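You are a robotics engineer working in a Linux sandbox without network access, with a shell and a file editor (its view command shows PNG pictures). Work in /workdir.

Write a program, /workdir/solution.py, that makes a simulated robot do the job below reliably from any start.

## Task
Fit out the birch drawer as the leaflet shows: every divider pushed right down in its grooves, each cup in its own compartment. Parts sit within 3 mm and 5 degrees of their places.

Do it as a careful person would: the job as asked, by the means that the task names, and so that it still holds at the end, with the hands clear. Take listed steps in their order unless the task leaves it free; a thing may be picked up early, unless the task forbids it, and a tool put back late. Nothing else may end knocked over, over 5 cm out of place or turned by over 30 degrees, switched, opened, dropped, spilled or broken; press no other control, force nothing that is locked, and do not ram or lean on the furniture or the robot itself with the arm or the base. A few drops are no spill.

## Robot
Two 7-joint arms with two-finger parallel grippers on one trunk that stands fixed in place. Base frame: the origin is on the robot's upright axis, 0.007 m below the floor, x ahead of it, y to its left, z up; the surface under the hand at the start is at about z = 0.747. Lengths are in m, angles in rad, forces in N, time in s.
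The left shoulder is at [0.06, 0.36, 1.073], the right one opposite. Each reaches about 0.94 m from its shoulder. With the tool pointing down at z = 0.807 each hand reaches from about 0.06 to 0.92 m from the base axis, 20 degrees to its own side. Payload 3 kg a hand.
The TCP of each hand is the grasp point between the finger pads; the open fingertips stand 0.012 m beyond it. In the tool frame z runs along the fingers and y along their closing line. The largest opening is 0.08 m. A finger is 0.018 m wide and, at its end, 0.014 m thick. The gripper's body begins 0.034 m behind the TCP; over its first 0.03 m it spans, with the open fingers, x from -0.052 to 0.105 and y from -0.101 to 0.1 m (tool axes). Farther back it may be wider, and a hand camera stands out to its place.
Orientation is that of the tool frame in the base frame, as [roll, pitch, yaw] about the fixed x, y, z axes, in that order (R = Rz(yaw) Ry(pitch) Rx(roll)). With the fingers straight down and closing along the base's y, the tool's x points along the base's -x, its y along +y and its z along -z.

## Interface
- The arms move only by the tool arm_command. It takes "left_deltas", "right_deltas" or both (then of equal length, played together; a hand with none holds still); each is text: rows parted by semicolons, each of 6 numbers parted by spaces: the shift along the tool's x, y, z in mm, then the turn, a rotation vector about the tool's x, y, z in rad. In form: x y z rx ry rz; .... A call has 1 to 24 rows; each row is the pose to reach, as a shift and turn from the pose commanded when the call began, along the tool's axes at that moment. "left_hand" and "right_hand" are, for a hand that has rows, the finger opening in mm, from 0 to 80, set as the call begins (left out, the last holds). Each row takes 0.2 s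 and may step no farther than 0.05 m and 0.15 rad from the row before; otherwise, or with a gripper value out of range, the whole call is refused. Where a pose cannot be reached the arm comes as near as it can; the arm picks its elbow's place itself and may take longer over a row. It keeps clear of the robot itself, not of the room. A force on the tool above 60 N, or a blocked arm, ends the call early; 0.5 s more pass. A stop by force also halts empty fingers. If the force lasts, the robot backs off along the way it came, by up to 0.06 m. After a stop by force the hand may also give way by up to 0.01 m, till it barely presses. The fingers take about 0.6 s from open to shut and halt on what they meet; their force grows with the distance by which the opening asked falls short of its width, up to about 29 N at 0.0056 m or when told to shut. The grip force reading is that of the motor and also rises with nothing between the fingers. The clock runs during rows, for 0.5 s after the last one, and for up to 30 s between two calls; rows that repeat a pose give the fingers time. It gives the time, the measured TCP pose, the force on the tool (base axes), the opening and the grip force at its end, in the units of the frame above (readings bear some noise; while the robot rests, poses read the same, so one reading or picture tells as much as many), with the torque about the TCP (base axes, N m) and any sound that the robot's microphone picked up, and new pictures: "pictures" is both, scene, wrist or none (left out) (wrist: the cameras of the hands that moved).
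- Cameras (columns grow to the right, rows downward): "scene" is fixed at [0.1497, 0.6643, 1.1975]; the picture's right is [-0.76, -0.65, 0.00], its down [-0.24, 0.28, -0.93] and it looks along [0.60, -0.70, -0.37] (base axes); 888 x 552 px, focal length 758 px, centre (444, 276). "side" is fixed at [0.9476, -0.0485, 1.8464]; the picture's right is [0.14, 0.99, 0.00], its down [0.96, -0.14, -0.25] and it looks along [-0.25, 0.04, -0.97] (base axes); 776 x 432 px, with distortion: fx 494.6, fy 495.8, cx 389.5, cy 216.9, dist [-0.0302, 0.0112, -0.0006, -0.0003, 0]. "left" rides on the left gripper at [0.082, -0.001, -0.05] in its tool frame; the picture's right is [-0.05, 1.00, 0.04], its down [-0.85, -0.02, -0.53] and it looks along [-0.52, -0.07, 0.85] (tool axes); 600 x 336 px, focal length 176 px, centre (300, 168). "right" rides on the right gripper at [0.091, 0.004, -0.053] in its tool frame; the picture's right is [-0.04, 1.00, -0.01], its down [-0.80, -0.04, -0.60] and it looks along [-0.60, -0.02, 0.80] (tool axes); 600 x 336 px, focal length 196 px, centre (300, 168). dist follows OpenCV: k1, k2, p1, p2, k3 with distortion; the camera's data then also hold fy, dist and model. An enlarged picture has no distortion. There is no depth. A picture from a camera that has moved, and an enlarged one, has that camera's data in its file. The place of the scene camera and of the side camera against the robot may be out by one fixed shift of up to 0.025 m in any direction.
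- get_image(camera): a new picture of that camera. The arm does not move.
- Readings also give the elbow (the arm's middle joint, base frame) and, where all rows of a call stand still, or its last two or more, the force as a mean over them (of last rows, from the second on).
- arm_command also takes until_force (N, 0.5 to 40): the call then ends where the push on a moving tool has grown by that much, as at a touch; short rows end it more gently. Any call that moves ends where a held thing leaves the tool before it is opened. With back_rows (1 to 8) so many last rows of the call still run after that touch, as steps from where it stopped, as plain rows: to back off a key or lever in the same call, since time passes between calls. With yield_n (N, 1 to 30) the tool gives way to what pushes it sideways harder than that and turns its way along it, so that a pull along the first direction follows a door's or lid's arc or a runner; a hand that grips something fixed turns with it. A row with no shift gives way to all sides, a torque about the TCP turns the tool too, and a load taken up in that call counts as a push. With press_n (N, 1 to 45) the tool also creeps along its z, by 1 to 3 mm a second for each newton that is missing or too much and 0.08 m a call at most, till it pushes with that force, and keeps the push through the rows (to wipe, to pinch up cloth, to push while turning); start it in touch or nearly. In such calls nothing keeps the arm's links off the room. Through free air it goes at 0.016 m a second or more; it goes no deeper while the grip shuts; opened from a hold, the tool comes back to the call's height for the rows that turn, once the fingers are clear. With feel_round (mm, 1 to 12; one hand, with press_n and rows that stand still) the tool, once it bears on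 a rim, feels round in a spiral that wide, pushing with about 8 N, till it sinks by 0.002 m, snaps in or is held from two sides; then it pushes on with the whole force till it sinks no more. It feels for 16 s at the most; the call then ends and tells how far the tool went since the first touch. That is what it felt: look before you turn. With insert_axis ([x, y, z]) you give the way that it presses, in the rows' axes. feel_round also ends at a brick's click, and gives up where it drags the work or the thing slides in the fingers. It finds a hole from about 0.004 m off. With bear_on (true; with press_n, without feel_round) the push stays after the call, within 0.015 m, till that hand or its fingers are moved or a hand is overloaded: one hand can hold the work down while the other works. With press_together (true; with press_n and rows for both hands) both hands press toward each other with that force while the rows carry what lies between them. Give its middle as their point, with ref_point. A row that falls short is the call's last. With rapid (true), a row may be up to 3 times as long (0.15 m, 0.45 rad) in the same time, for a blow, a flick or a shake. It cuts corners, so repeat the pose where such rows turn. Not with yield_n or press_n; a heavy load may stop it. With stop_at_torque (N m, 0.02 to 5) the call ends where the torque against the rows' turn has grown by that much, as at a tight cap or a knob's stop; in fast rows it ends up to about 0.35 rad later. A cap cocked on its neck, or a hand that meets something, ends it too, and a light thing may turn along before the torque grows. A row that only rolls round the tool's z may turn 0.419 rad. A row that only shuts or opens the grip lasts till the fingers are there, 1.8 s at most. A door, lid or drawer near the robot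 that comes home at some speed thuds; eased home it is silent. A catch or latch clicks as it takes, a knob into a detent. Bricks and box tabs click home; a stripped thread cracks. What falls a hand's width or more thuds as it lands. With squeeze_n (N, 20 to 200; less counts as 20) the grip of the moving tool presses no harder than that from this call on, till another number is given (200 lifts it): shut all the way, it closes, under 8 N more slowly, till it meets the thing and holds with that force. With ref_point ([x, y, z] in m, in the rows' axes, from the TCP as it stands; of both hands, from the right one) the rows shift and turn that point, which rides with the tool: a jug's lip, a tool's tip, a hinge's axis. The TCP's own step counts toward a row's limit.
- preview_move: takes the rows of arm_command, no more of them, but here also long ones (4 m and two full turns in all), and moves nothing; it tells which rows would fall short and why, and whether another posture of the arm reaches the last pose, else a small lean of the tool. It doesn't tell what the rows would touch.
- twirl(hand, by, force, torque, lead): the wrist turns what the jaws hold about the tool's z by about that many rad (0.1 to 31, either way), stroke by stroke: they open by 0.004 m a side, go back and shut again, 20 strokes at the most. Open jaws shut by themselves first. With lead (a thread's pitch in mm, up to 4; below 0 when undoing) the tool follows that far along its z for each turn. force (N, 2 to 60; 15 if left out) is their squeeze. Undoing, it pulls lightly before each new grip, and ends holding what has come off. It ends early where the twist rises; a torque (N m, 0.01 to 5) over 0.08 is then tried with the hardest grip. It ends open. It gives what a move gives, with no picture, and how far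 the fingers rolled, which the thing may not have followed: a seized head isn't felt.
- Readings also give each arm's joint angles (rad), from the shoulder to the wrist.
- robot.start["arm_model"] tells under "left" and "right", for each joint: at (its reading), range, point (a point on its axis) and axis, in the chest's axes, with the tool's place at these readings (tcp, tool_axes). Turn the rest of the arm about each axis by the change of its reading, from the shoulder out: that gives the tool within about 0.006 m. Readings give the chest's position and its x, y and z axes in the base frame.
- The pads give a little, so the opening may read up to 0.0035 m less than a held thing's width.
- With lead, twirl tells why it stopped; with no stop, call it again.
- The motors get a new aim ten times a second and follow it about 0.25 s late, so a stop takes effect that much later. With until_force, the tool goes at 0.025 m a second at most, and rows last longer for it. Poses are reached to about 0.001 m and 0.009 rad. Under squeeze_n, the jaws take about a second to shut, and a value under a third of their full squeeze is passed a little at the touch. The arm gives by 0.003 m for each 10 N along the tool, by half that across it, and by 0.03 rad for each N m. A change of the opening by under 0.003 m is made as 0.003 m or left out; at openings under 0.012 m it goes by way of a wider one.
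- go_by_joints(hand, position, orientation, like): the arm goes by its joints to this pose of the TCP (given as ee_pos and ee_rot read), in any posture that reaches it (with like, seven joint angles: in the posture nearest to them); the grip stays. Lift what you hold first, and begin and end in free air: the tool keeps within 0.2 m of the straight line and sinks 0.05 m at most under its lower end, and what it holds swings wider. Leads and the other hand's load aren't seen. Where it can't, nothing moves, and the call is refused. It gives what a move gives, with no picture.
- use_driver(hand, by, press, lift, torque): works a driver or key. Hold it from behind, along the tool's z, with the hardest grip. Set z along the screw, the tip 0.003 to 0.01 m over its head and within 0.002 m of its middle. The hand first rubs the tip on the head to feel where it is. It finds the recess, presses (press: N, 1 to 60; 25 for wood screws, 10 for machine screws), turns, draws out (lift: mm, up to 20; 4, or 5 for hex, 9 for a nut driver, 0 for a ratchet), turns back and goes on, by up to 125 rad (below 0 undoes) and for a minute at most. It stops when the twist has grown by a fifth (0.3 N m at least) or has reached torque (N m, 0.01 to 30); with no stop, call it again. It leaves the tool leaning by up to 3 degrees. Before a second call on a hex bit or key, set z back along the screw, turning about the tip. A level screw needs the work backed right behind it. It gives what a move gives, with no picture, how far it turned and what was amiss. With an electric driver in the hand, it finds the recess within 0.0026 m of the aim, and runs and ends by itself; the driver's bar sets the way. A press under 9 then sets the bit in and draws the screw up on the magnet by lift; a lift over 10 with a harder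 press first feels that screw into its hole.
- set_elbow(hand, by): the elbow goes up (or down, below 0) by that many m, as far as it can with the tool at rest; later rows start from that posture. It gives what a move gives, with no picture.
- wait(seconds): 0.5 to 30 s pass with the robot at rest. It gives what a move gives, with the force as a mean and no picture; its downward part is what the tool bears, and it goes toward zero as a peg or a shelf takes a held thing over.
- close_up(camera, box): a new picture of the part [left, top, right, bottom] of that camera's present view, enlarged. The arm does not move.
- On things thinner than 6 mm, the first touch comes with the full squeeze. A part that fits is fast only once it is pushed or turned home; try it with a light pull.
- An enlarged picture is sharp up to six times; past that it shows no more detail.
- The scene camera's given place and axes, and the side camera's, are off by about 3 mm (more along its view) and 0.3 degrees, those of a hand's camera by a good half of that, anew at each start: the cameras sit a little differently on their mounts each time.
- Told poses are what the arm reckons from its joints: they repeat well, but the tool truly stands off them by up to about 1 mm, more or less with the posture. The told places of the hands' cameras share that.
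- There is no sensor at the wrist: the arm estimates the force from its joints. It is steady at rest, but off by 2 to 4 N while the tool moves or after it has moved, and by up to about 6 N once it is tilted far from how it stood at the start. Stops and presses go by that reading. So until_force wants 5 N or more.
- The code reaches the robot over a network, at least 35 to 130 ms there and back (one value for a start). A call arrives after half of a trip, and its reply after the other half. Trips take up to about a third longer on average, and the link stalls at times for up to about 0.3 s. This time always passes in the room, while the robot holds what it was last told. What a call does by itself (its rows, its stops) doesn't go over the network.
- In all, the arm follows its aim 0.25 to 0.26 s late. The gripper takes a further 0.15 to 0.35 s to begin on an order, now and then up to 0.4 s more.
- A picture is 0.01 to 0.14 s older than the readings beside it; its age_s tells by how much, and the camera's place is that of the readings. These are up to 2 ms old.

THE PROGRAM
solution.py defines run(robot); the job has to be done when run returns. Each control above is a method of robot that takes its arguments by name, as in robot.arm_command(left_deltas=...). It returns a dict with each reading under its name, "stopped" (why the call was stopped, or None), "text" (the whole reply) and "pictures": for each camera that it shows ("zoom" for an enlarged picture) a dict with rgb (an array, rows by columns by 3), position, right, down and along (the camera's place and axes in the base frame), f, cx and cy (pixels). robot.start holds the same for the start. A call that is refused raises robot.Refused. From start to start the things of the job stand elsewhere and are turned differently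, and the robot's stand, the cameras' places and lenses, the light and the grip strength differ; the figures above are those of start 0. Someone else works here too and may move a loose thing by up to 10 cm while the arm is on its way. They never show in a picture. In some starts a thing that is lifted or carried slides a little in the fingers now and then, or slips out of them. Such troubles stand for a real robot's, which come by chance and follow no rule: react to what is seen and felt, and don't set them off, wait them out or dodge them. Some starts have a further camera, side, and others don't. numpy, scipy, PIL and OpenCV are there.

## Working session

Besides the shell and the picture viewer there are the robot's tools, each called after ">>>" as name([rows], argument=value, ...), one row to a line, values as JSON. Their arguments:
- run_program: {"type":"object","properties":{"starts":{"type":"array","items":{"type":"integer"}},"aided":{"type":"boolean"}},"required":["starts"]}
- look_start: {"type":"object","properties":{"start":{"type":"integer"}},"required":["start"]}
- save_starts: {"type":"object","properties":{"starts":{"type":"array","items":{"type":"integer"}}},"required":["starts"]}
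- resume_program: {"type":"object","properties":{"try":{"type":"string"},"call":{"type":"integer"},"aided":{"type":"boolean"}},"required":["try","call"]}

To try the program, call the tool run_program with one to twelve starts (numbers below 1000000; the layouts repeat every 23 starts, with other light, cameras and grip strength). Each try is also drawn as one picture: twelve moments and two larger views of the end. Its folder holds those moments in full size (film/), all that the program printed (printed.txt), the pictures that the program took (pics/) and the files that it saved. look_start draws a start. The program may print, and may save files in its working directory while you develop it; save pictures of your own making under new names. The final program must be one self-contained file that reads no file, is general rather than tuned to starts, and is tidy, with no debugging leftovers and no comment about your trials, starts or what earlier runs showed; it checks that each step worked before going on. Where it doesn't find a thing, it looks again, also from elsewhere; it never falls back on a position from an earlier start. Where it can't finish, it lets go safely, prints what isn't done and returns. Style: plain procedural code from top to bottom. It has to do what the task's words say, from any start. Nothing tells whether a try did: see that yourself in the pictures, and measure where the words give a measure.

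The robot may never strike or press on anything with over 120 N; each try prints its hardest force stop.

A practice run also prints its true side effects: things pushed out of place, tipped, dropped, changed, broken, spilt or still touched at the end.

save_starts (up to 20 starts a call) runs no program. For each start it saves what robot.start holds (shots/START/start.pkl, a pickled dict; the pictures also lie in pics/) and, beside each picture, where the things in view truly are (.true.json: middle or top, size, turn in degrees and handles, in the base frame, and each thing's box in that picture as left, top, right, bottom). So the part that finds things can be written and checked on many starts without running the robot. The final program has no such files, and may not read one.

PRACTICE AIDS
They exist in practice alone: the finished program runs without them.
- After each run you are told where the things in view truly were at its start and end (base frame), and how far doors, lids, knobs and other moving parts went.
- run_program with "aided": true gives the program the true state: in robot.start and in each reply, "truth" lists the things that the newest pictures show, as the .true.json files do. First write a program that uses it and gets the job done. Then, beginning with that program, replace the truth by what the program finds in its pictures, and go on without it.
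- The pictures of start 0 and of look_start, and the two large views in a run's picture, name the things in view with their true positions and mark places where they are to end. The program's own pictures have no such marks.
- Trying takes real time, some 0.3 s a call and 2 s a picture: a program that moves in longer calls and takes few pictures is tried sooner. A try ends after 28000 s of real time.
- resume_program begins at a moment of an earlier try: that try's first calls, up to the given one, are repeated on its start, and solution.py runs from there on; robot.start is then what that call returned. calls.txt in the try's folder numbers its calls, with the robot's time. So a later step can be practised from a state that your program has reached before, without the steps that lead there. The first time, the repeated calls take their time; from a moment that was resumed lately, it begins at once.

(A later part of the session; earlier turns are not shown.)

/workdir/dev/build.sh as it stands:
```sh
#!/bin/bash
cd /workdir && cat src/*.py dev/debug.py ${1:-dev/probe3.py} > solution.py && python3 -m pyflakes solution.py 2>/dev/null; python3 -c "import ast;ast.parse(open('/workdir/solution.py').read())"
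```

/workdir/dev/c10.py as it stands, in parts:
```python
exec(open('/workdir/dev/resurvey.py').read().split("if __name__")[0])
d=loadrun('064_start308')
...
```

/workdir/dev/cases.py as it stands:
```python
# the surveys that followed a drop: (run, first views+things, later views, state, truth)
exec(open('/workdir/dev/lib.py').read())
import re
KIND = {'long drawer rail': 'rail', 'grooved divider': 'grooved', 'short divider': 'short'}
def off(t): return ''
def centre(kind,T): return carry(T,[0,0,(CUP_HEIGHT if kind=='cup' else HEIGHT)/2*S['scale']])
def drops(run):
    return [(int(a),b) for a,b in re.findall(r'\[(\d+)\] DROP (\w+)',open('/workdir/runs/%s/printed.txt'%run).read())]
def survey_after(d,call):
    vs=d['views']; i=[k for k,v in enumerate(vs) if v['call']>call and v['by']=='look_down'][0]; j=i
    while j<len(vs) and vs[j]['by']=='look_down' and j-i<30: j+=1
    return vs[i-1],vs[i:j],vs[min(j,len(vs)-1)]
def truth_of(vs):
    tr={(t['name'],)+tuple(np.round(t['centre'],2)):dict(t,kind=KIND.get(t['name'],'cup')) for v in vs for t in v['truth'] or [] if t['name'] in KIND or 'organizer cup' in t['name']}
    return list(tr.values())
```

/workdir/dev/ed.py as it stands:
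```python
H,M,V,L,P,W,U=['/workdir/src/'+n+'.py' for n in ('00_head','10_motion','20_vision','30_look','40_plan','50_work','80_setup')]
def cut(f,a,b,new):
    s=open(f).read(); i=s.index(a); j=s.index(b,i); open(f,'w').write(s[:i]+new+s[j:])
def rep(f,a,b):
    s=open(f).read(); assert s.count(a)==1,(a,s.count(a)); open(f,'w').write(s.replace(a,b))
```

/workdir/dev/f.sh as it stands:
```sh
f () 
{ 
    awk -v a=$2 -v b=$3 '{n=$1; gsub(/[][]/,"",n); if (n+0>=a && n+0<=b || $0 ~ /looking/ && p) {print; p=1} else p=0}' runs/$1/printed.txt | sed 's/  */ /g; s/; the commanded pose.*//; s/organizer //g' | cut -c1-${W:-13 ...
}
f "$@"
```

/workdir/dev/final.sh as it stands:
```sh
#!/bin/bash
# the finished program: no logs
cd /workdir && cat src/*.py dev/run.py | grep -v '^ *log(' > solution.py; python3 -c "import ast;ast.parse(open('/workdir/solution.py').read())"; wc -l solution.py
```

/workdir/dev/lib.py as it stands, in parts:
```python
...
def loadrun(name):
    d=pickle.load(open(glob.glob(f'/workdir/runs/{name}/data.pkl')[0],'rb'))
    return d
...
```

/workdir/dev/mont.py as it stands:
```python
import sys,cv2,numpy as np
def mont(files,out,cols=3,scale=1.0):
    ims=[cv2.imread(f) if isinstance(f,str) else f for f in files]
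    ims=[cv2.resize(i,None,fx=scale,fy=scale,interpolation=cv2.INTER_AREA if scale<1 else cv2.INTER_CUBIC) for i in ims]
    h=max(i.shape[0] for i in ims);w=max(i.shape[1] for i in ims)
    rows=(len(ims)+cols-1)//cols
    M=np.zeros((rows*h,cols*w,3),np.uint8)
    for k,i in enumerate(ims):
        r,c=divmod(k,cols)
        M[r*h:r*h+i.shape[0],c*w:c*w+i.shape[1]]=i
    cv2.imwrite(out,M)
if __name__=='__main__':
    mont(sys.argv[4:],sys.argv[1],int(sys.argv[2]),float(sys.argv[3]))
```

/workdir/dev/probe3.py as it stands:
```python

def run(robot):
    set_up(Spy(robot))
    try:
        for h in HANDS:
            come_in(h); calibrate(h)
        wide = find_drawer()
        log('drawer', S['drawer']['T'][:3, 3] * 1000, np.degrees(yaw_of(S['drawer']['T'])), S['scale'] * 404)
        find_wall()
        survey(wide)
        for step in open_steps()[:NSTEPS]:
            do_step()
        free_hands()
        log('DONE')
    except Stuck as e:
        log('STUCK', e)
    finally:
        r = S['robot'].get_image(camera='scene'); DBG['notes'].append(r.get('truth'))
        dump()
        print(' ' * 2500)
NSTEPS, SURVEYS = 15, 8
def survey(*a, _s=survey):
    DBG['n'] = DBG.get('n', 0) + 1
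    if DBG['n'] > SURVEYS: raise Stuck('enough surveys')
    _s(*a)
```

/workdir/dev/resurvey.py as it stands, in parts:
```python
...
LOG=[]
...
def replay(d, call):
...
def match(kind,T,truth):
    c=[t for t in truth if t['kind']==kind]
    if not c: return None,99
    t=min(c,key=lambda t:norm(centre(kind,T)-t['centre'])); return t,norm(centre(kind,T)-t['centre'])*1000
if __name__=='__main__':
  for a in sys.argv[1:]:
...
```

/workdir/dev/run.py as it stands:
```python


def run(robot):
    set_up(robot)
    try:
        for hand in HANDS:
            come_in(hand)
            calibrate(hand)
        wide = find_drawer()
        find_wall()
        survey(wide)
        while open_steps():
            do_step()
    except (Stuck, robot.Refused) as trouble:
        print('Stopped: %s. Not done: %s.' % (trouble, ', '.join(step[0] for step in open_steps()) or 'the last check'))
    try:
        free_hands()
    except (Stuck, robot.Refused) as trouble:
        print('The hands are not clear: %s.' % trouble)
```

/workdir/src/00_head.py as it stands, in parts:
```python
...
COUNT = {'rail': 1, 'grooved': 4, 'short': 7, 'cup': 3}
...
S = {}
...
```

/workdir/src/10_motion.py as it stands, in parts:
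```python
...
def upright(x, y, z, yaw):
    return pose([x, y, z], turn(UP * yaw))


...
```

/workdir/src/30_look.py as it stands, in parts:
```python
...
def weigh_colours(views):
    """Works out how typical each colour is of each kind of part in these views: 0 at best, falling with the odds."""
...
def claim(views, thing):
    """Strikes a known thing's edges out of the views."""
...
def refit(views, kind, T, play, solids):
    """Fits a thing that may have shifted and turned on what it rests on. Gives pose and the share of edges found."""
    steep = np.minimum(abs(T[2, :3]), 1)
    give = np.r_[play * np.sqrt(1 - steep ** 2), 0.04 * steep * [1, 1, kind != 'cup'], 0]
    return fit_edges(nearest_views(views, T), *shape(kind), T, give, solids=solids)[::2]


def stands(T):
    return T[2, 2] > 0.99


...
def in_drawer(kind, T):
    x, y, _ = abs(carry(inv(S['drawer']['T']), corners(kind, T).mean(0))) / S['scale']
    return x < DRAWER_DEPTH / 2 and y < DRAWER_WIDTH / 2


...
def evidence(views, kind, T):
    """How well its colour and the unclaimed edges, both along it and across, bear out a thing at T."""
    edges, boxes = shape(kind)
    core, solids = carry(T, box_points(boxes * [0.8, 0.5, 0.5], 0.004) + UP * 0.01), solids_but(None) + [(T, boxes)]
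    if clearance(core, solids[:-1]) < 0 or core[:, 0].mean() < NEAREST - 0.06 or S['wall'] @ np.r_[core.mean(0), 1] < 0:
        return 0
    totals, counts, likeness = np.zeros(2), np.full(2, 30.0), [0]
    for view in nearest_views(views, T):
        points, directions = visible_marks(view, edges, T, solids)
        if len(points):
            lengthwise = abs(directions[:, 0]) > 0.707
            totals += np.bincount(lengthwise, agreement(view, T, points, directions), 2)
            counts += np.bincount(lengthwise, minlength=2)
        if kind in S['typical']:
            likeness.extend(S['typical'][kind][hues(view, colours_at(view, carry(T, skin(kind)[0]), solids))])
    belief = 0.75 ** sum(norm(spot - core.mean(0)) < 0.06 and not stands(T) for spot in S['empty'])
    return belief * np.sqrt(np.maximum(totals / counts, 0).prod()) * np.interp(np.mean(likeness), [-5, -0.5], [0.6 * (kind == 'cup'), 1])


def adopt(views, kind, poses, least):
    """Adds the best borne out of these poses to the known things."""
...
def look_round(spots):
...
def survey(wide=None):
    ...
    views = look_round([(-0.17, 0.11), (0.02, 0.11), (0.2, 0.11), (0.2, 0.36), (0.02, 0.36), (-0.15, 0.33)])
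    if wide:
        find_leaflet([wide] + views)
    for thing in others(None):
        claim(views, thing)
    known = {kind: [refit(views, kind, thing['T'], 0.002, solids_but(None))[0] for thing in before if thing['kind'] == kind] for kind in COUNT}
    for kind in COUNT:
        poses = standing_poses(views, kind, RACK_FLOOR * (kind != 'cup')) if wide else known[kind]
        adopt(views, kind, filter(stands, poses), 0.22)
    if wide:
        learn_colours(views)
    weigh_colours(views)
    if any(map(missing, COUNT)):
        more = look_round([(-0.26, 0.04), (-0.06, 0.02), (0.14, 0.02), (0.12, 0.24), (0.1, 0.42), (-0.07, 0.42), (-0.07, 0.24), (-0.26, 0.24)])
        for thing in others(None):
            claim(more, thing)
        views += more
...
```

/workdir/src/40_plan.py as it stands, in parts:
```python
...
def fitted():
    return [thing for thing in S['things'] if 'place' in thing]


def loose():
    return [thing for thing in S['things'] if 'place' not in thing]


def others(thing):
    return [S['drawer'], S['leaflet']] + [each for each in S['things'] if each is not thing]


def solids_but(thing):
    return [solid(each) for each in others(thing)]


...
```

```bash
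cd /workdir; cat > dev/c11.py <<'E'
exec(open('/workdir/dev/resurvey.py').read().split("if __name__")[0])
class Done(Exception): pass
def survey():
    before, S['things'] = loose(), fitted()
    views = look_round([(-0.17, 0.11), (0.02, 0.11), (0.2, 0.11), (0.2, 0.36), (0.02, 0.36), (-0.15, 0.33)])
    for thing in others(None): claim(views, thing)
    known = {kind: [refit(views, kind, thing['T'], 0.002, solids_but(None))[0] for thing in before if thing['kind'] == kind] for kind in COUNT}
    first={k:[evidence(views,k,T) for T in known[k]] for k in COUNT}
    for kind in COUNT: adopt(views, kind, filter(stands, known[kind]), 0.22)
    weigh_colours(views)
    left=[(k,T,e) for k in COUNT for T,e in zip(known[k],first[k]) if stands(T) and not any(t['T'] is T for t in S['things'])]
    for k in COUNT:
        for T,e in zip(known[k],first[k]):
            if stands(T) and T[0,3]<0.48 and T[2,3]<S['table']+0.003 and abs(T[1,3])<0.25 and any(t['T'] is T for t in S['things']): OUT.append((k,T,e,-1))
    if left and any(map(missing, COUNT)):
        more = look_round([(-0.26, 0.04), (-0.06, 0.02), (0.14, 0.02), (0.12, 0.24), (0.1, 0.42), (-0.07, 0.42), (-0.07, 0.24), (-0.26, 0.24)])
        for thing in others(None): claim(more, thing)
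        views += more
        for k,T,e in left:
            if T[2,3]<S['table']+0.02:
                T=refit(views,k,T,0.002,solids_but(None))[0]; OUT.append((k,T,e,evidence(views,k,T)))
for run in sys.argv[1:]:
    d=loadrun(run)
    for call in re.findall(r'\[(\d+)\] SETBACK',open('/workdir/runs/%s/printed.txt'%run).read()):
        OUT=[]
        try: views,truth=replay(d,int(call))
        except (StopIteration,IndexError,KeyError,RuntimeError) as e: print(run,call,'skip',repr(e)); continue
        for k,T,e1,e2 in OUT:
            t,e=match(k,T,truth); print(run,call,k,(T[:2,3]*1000).round(),'%.2f %.2f err %.0f'%(e1,e2,e),flush=True)
E
(python3 dev/c11.py 064_start301 064_start308 064_start311 061_start288 061_start289 061_start290 061_start291 055_start253 055_start258 055_start259 055_start261 055_start262 055_start263 055_start264 > /tmp/a.txt 2>&1 &  python3 dev/c11.py 061_start292 061_start293 061_start294 061_start295 056_start276 056_start279 056_start282 056_start283 056_start284 056_start285 > /tmp/b.txt 2>&1; wait); cat /tmp/a.txt /tmp/b.txt
```

```text
064_start301 356 short [ 760. -337.] 0.02 0.00 err 42
064_start308 601 short [358.  -1.] 0.08 0.11 err 18
064_start308 687 short [357.   2.] 0.06 0.06 err 27
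064_start311 484 cup [408.   1.] 0.30 -1.00 err 4
061_start288 399 cup [ 508. -582.] 0.00 0.00 err 210
061_start288 500 cup [ 889. -563.] 0.00 0.00 err 176
061_start289 472 cup [383.  -1.] 0.01 0.00 err 200
061_start290 533 cup [360.   2.] 0.00 0.00 err 220
061_start290 628 cup [ 855. -358.] 0.00 0.00 err 148
061_start291 425 cup [ 907. -468.] 0.01 0.03 err 54
061_start291 521 cup [452.  80.] 0.00 0.00 err 181
061_start291 645 cup [451.   1.] 0.00 0.00 err 244
055_start253 62 rail [470.  79.] 0.01 0.00 err 244
055_start253 148 rail [359.  -2.] 0.00 0.00 err 155
055_start253 554 short [ 707. -279.] 0.04 0.00 err 40
055_start258 404 cup [ 571. -459.] 0.10 0.20 err 6
055_start259 69 rail [411.   4.] 0.25 -1.00 err 32
055_start261 63 rail [438.  78.] 0.04 0.00 err 37
055_start261 532 grooved [817. 379.] 0.10 0.04 err 13
055_start261 532 grooved [832. 425.] 0.08 0.05 err 11
055_start262 448 short [667.  26.] 0.00 0.03 err 22
055_start262 938 cup [ 961. -437.] 0.01 0.00 err 67
055_start262 1136 skip IndexError('list index out of range')
055_start263 401 cup [ 785. -327.] 0.01 0.00 err 78
055_start264 540 short [ 802. -279.] 0.08 0.05 err 22
061_start292 479 cup [449.  81.] 0.00 0.00 err 266
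061_start292 592 cup [ 539. -375.] 0.00 0.00 err 202
061_start293 395 cup [ 726. -361.] 0.01 0.00 err 171
061_start293 491 cup [ 567. -421.] 0.00 0.00 err 345
061_start294 447 cup [361.  81.] 0.00 0.00 err 243
061_start294 543 cup [ 908. -405.] 0.00 0.00 err 248
061_start295 437 cup [ 492. -429.] 0.01 0.00 err 206
061_start295 545 cup [391.  79.] 0.00 0.00 err 174
061_start295 959 skip IndexError('list index out of range')
056_start276 74 cup [ 471. -239.] 0.55 -1.00 err 1
056_start276 74 rail [474.  77.] 0.00 0.00 err 73
056_start276 319 cup [ 471. -239.] 0.55 -1.00 err 1
056_start276 319 short [360.  -0.] 0.00 0.00 err 74
056_start276 492 cup [ 471. -239.] 0.56 -1.00 err 1
056_start276 492 short [ 629. -267.] 0.10 0.00 err 40
056_start276 570 cup [ 471. -239.] 0.55 -1.00 err 1
056_start276 730 cup [ 471. -239.] 0.55 -1.00 err 1
056_start276 730 short [ 706. -282.] 0.11 0.00 err 40
056_start276 798 cup [ 471. -239.] 0.55 -1.00 err 1
056_start276 865 cup [ 471. -239.] 0.55 -1.00 err 1
056_start276 932 cup [ 471. -239.] 0.55 -1.00 err 1
056_start276 1000 cup [ 471. -239.] 0.55 -1.00 err 1
056_start276 1068 cup [ 471. -239.] 0.55 -1.00 err 1
056_start276 1135 cup [ 471. -239.] 0.55 -1.00 err 1
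056_start279 350 short [ 531. -316.] 0.06 0.00 err 41
056_start279 609 short [ 613. -303.] 0.00 0.00 err 41
056_start279 755 short [ 693. -314.] 0.05 0.00 err 42
056_start282 231 cup [ 358. -239.] 0.53 -1.00 err 1
056_start282 231 short [ 530. -287.] 0.06 0.00 err 44
056_start282 546 cup [ 358. -239.] 0.52 -1.00 err 1
056_start282 546 short [ 614. -293.] 0.15 0.00 err 44
056_start282 696 cup [ 358. -239.] 0.52 -1.00 err 1
056_start282 696 short [ 699. -298.] 0.11 0.00 err 43
056_start282 787 cup [ 358. -239.] 0.52 -1.00 err 1
056_start282 787 short [361.  -0.] 0.01 0.00 err 109
056_start283 226 short [ 607. -283.] 0.08 0.01 err 39
056_start283 226 cup [ 353. -242.] 0.11 0.24 err 3
056_start283 395 cup [ 350. -245.] 0.43 -1.00 err 1
056_start283 395 short [ 688. -285.] 0.07 0.01 err 39
056_start283 632 cup [ 350. -244.] 0.43 -1.00 err 1
056_start283 632 short [ 767. -291.] 0.06 0.01 err 40
056_start284 244 cup [ 359. -240.] 0.26 -1.00 err 1
056_start284 244 short [361.   1.] 0.00 0.00 err 310
056_start284 317 cup [ 358. -240.] 0.26 -1.00 err 1
056_start284 559 cup [ 358. -241.] 0.26 -1.00 err 1
056_start284 559 short [ 659. -284.] 0.13 0.00 err 43
056_start284 701 cup [ 358. -241.] 0.26 -1.00 err 1
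056_start284 701 short [ 747. -297.] 0.09 0.00 err 45
056_start284 778 cup [ 358. -240.] 0.27 -1.00 err 1
056_start285 229 cup [ 358. -240.] 0.29 -1.00 err 2
056_start285 229 short [ 579. -338.] 0.16 0.00 err 45
056_start285 393 cup [ 358. -240.] 0.29 -1.00 err 2
056_start285 393 short [ 666. -339.] 0.15 0.00 err 45
056_start285 528 cup [ 358. -240.] 0.28 -1.00 err 2
056_start285 528 short [ 799. -337.] 0.07 0.00 err 42
056_start285 609 cup [ 358. -240.] 0.28 -1.00 err 2
```

```bash
cd /workdir; cat > /tmp/e3.py <<'E'
exec(open('/workdir/dev/ed.py').read())
rep(L,'''        views += more
''','''        views += more
        for kind in COUNT:
            adopt(views, kind, [T for T in known[kind] if stands(T) and not in_drawer(kind, T)], 0.18)
''')
E
python3 /tmp/e3.py; head -20 dev/lib.py; (python3 dev/resurvey.py 064_start308:511 055_start258:404 > /tmp/a.txt 2>&1 & python3 dev/resurvey.py 056_start283:226 064_start308:601 > /tmp/b.txt 2>&1; wait); cat /tmp/a.txt /tmp/b.txt; bash dev/f.sh 055_start259 60 150 | grep -v "register\|found [gsc]" | head -40
```

```text
import glob,pickle,sys,time
sys.path.insert(0,'/workdir/dev')
from mont import mont
for f in sorted(glob.glob('/workdir/src/*.py')): exec(compile(open(f).read(),f,'exec'))
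np.set_printoptions(precision=4,suppress=True,linewidth=160)
def mkview(p):
    im=p['rgb'].astype(np.float32)
    return dict(image=im,smooth=cv2.GaussianBlur(im,(0,0),0.6),eye=eye_of(p),f=p['f'],centre=np.array([p['cx'],p['cy']]),tool=p['tool'],blinds=[(p['tool'],hand_boxes(p['width']))],hand=p['hand'],tag=p.get('tag'),width=p['width'])
def sets():
    for f in sorted(glob.glob('/workdir/runs/00[67]_start*/data.pkl')):
        d=pickle.load(open(f,'rb')); d['views']=[mkview(p) for p in d['pics']]; d['name']=f.split('/')[-2]; yield d
def draw(view,items,k=2,solids=()):
    im=cv2.resize(view['image'].astype(np.uint8),None,fx=k,fy=k,interpolation=cv2.INTER_CUBIC)[:,:,::-1].copy()
    for edges,boxes,T in items:
        p,_=visible_marks(view,edges,T,list(solids)+[(T2,b) for _,b,T2 in items])
        if len(p)==0: continue
        for u,v in (project(view,carry(T,p))+0.5)*k-0.5:
            cv2.circle(im,(int(round(u)),int(round(v))),1 if k>1.5 else 0,(255,0,255),-1)
    return im
def item(kind,T,s): return SHAPES[kind]['edges']*s,SHAPES[kind]['boxes']*s,T
064_start308 511  ['short ev 0.28 err 15.4 tilt 65/0'] low 0.44 missing [] 53s
055_start258 404  ['cup ev 0.63 err 1.3 tilt 1/0'] low 0.46 missing [] 53s
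056_start283 226  ['short ev 0.36 err 0.3 tilt 90/90', 'cup ev 0.49 err 1.3 tilt 1/0'] low 0.39 missing [] 96s
064_start308 601  ['short ev 0.27 err 9.0 tilt 77/90'] low 0.44 missing [] 38s
[60] down [0.91 0.41 0.1 5.83 2. 0.76]
[62] rail direct left cost 0.4 span 10 [ 0. 0. 35.28] pitch -0.00 roll 0.00
[64] relocate rail [ 0.6 -0.52 -0. 0. 0. -4.07] 0.96
[66] shut 0.0099 65.1
[68] REPLY stopped in row 4 (left hand): the held thing left the tool
rail: the arm could not go on; looking again.
[69] SETBACK [('long drawer rail', [0.437, 0.002, 0.749], 90.0, 90)]
[100] follow [ 0.11 0.07 0. 0. 0. -0.26] 0.71
[137] follow [-0.45 0.01 0. 0. 0. 1.37] 0.75
[137] found rail 0.47 [415.65 1.75 749.07] 90 90 [21.35 0.25]
[137] colours [-0.03 0.25 -0.3 ] ('white cup', 'blue cup', 'red cup')
[137] rail relay None
[137] drag left [-0.07 0.04 0. ] 0.0 270 0.0 0
[140] REPLY stopped in row 2 (left hand): the force on the tool changed by as much as was asked
[140] touch [-0.01 0.05 -1.7 0.59 -0. -0.42]
[142] dragged [-0.51 -0.33 -1.6 0.59 -2. -1.41] [3.6, -1.7, 5.3]
```

```bash
cd /workdir; cat > dev/c12.py <<'E'
exec(open('/workdir/dev/resurvey.py').read().split("if __name__")[0])
run,call=sys.argv[1].split(':'); d=loadrun(run)
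_ev=evidence
def evidence(views,kind,T):
    e=_ev(views,kind,T)
    if T[0,3]<0.46 and e>0.1 and abs(T[1,3])<0.2: print(len(views),kind,T[:3,3]*1000,np.degrees(np.arccos(T[2,2])).round(),round(e,3))
    return e
_s=survey
def survey():
    for t in loose():
        if 'held' in t and '308' in run: t['T']=upright(0.36,0,S['table'],np.pi/2)
    _s()
views,truth=replay(d,int(call))
print([(t['centre'],t['yaw'],t['tilt']) for t in truth if t['centre'][0]<0.45])
print([a[1:6] for a in LOG if a[0]=='   found' and a[3][0]<460])
E
(python3 dev/c12.py 064_start308:511 > /tmp/a.txt 2>&1 & python3 dev/c12.py 055_start259:69 > /tmp/b.txt 2>&1; wait); head -20 /tmp/a.txt; echo; head -20 /tmp/b.txt
```

```text
30 short [360.184  -26.9585 782.0741] 84.0 0.249
30 short [359.7384  12.2147 763.0334] 32.0 0.229
30 short [360.4518   3.1523 748.9517] 4.0 0.24
30 short [360.1207  24.2557 780.1225] 88.0 0.259
30 short [358.4171   9.5552 763.9687] 38.0 0.211
30 short [360.0522  25.758  779.2719] 83.0 0.244
30 short [359.032   13.6214 772.0464] 42.0 0.167
30 short [358.8162  10.4216 771.4112] 46.0 0.187
30 short [360.4334 -24.0318 778.1908] 86.0 0.25
30 short [358.3815  14.2914 746.284 ] 6.0 0.192
30 short [360.2599   1.3282 749.1537] 1.0 0.259
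30 short [360.47     3.7163 748.1538] 5.0 0.234
30 short [359.9572  25.1542 781.6266] 84.0 0.205
30 short [360.2125 -13.6418 778.7793] 65.0 0.24
30 short [360.4755   1.4494 746.0399] 0.0 0.224
30 short [358.6665  10.7415 768.0262] 41.0 0.2
30 short [359.6316  21.8535 777.7736] 73.0 0.264
30 short [359.4863 -13.5034 770.1957] 38.0 0.226
30 short [359.8321  27.786  778.1876] 77.0 0.21
30 short [360.397    1.1919 748.2187] 1.0 0.248

13 rail [410.7654   4.3927 743.7841] 0.0 0.251
13 rail [410.7654   4.3927 743.7841] 0.0 0.251
[([0.437, 0.002, 0.749], 90.0, 90)]
[('rail', '0.25', array([410.7654,   4.3927, 743.7841]), '90', '0')]
```

```bash
cd /workdir; cat > /tmp/e4.py <<'E'
exec(open('/workdir/dev/ed.py').read())
rep(L,"adopt(views, kind, filter(stands, poses), 0.22)","adopt(views, kind, filter(stands, poses), 0.22 if wide else 0.32)")
rep(L,"sum(norm(spot - core.mean(0)) < 0.06 and not stands(T) for spot in S['empty'])","sum(norm(spot - core.mean(0)) < (0.015 if stands(T) else 0.06) for spot in S['empty'])")
rep('/workdir/dev/c12.py',"'held' in t","'hand' in t")
E
python3 /tmp/e4.py; (python3 dev/c12.py 064_start308:511 > /tmp/a.txt 2>&1 & python3 dev/c12.py 055_start259:69 > /tmp/b.txt 2>&1; wait); head -5 /tmp/a.txt; tail -2 /tmp/a.txt; echo; head -5 /tmp/b.txt; tail -2 /tmp/b.txt
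```

```text
13 short [360.3125   1.3133 745.1756] 0.0 0.227
30 short [360.3125   1.3133 745.1756] 0.0 0.23
30 short [360.3125   1.3133 745.1756] 0.0 0.23
[([0.361, 0.002, 0.768], -90.0, 0)]
[('short', '0.23', array([360.3125,   1.3133, 745.1756]), '90', '0')]
[([0.361, 0.002, 0.768], -90.0, 0)]
[('short', '0.23', array([360.3125,   1.3133, 745.1756]), '90', '0')]

13 rail [410.7654   4.3927 743.7841] 0.0 0.251
30 rail [415.6495   1.7479 749.0874] 90.0 0.47
30 rail [415.6527   1.7442 749.0576] 90.0 0.47
30 rail [415.655    1.7421 749.044 ] 90.0 0.47
30 rail [415.6514   1.7429 749.0838] 90.0 0.47
[([0.437, 0.002, 0.749], 90.0, 90)]
[('rail', '0.47', array([415.6492,   1.7475, 749.0695]), '90', '90')]
```

```bash
cd /workdir; bash dev/final.sh; python3 dev/lint.py | grep -v "unused local"; bash dev/build.sh
```

```text
1923 solution.py
unused globals {'run'}
max line 152
```

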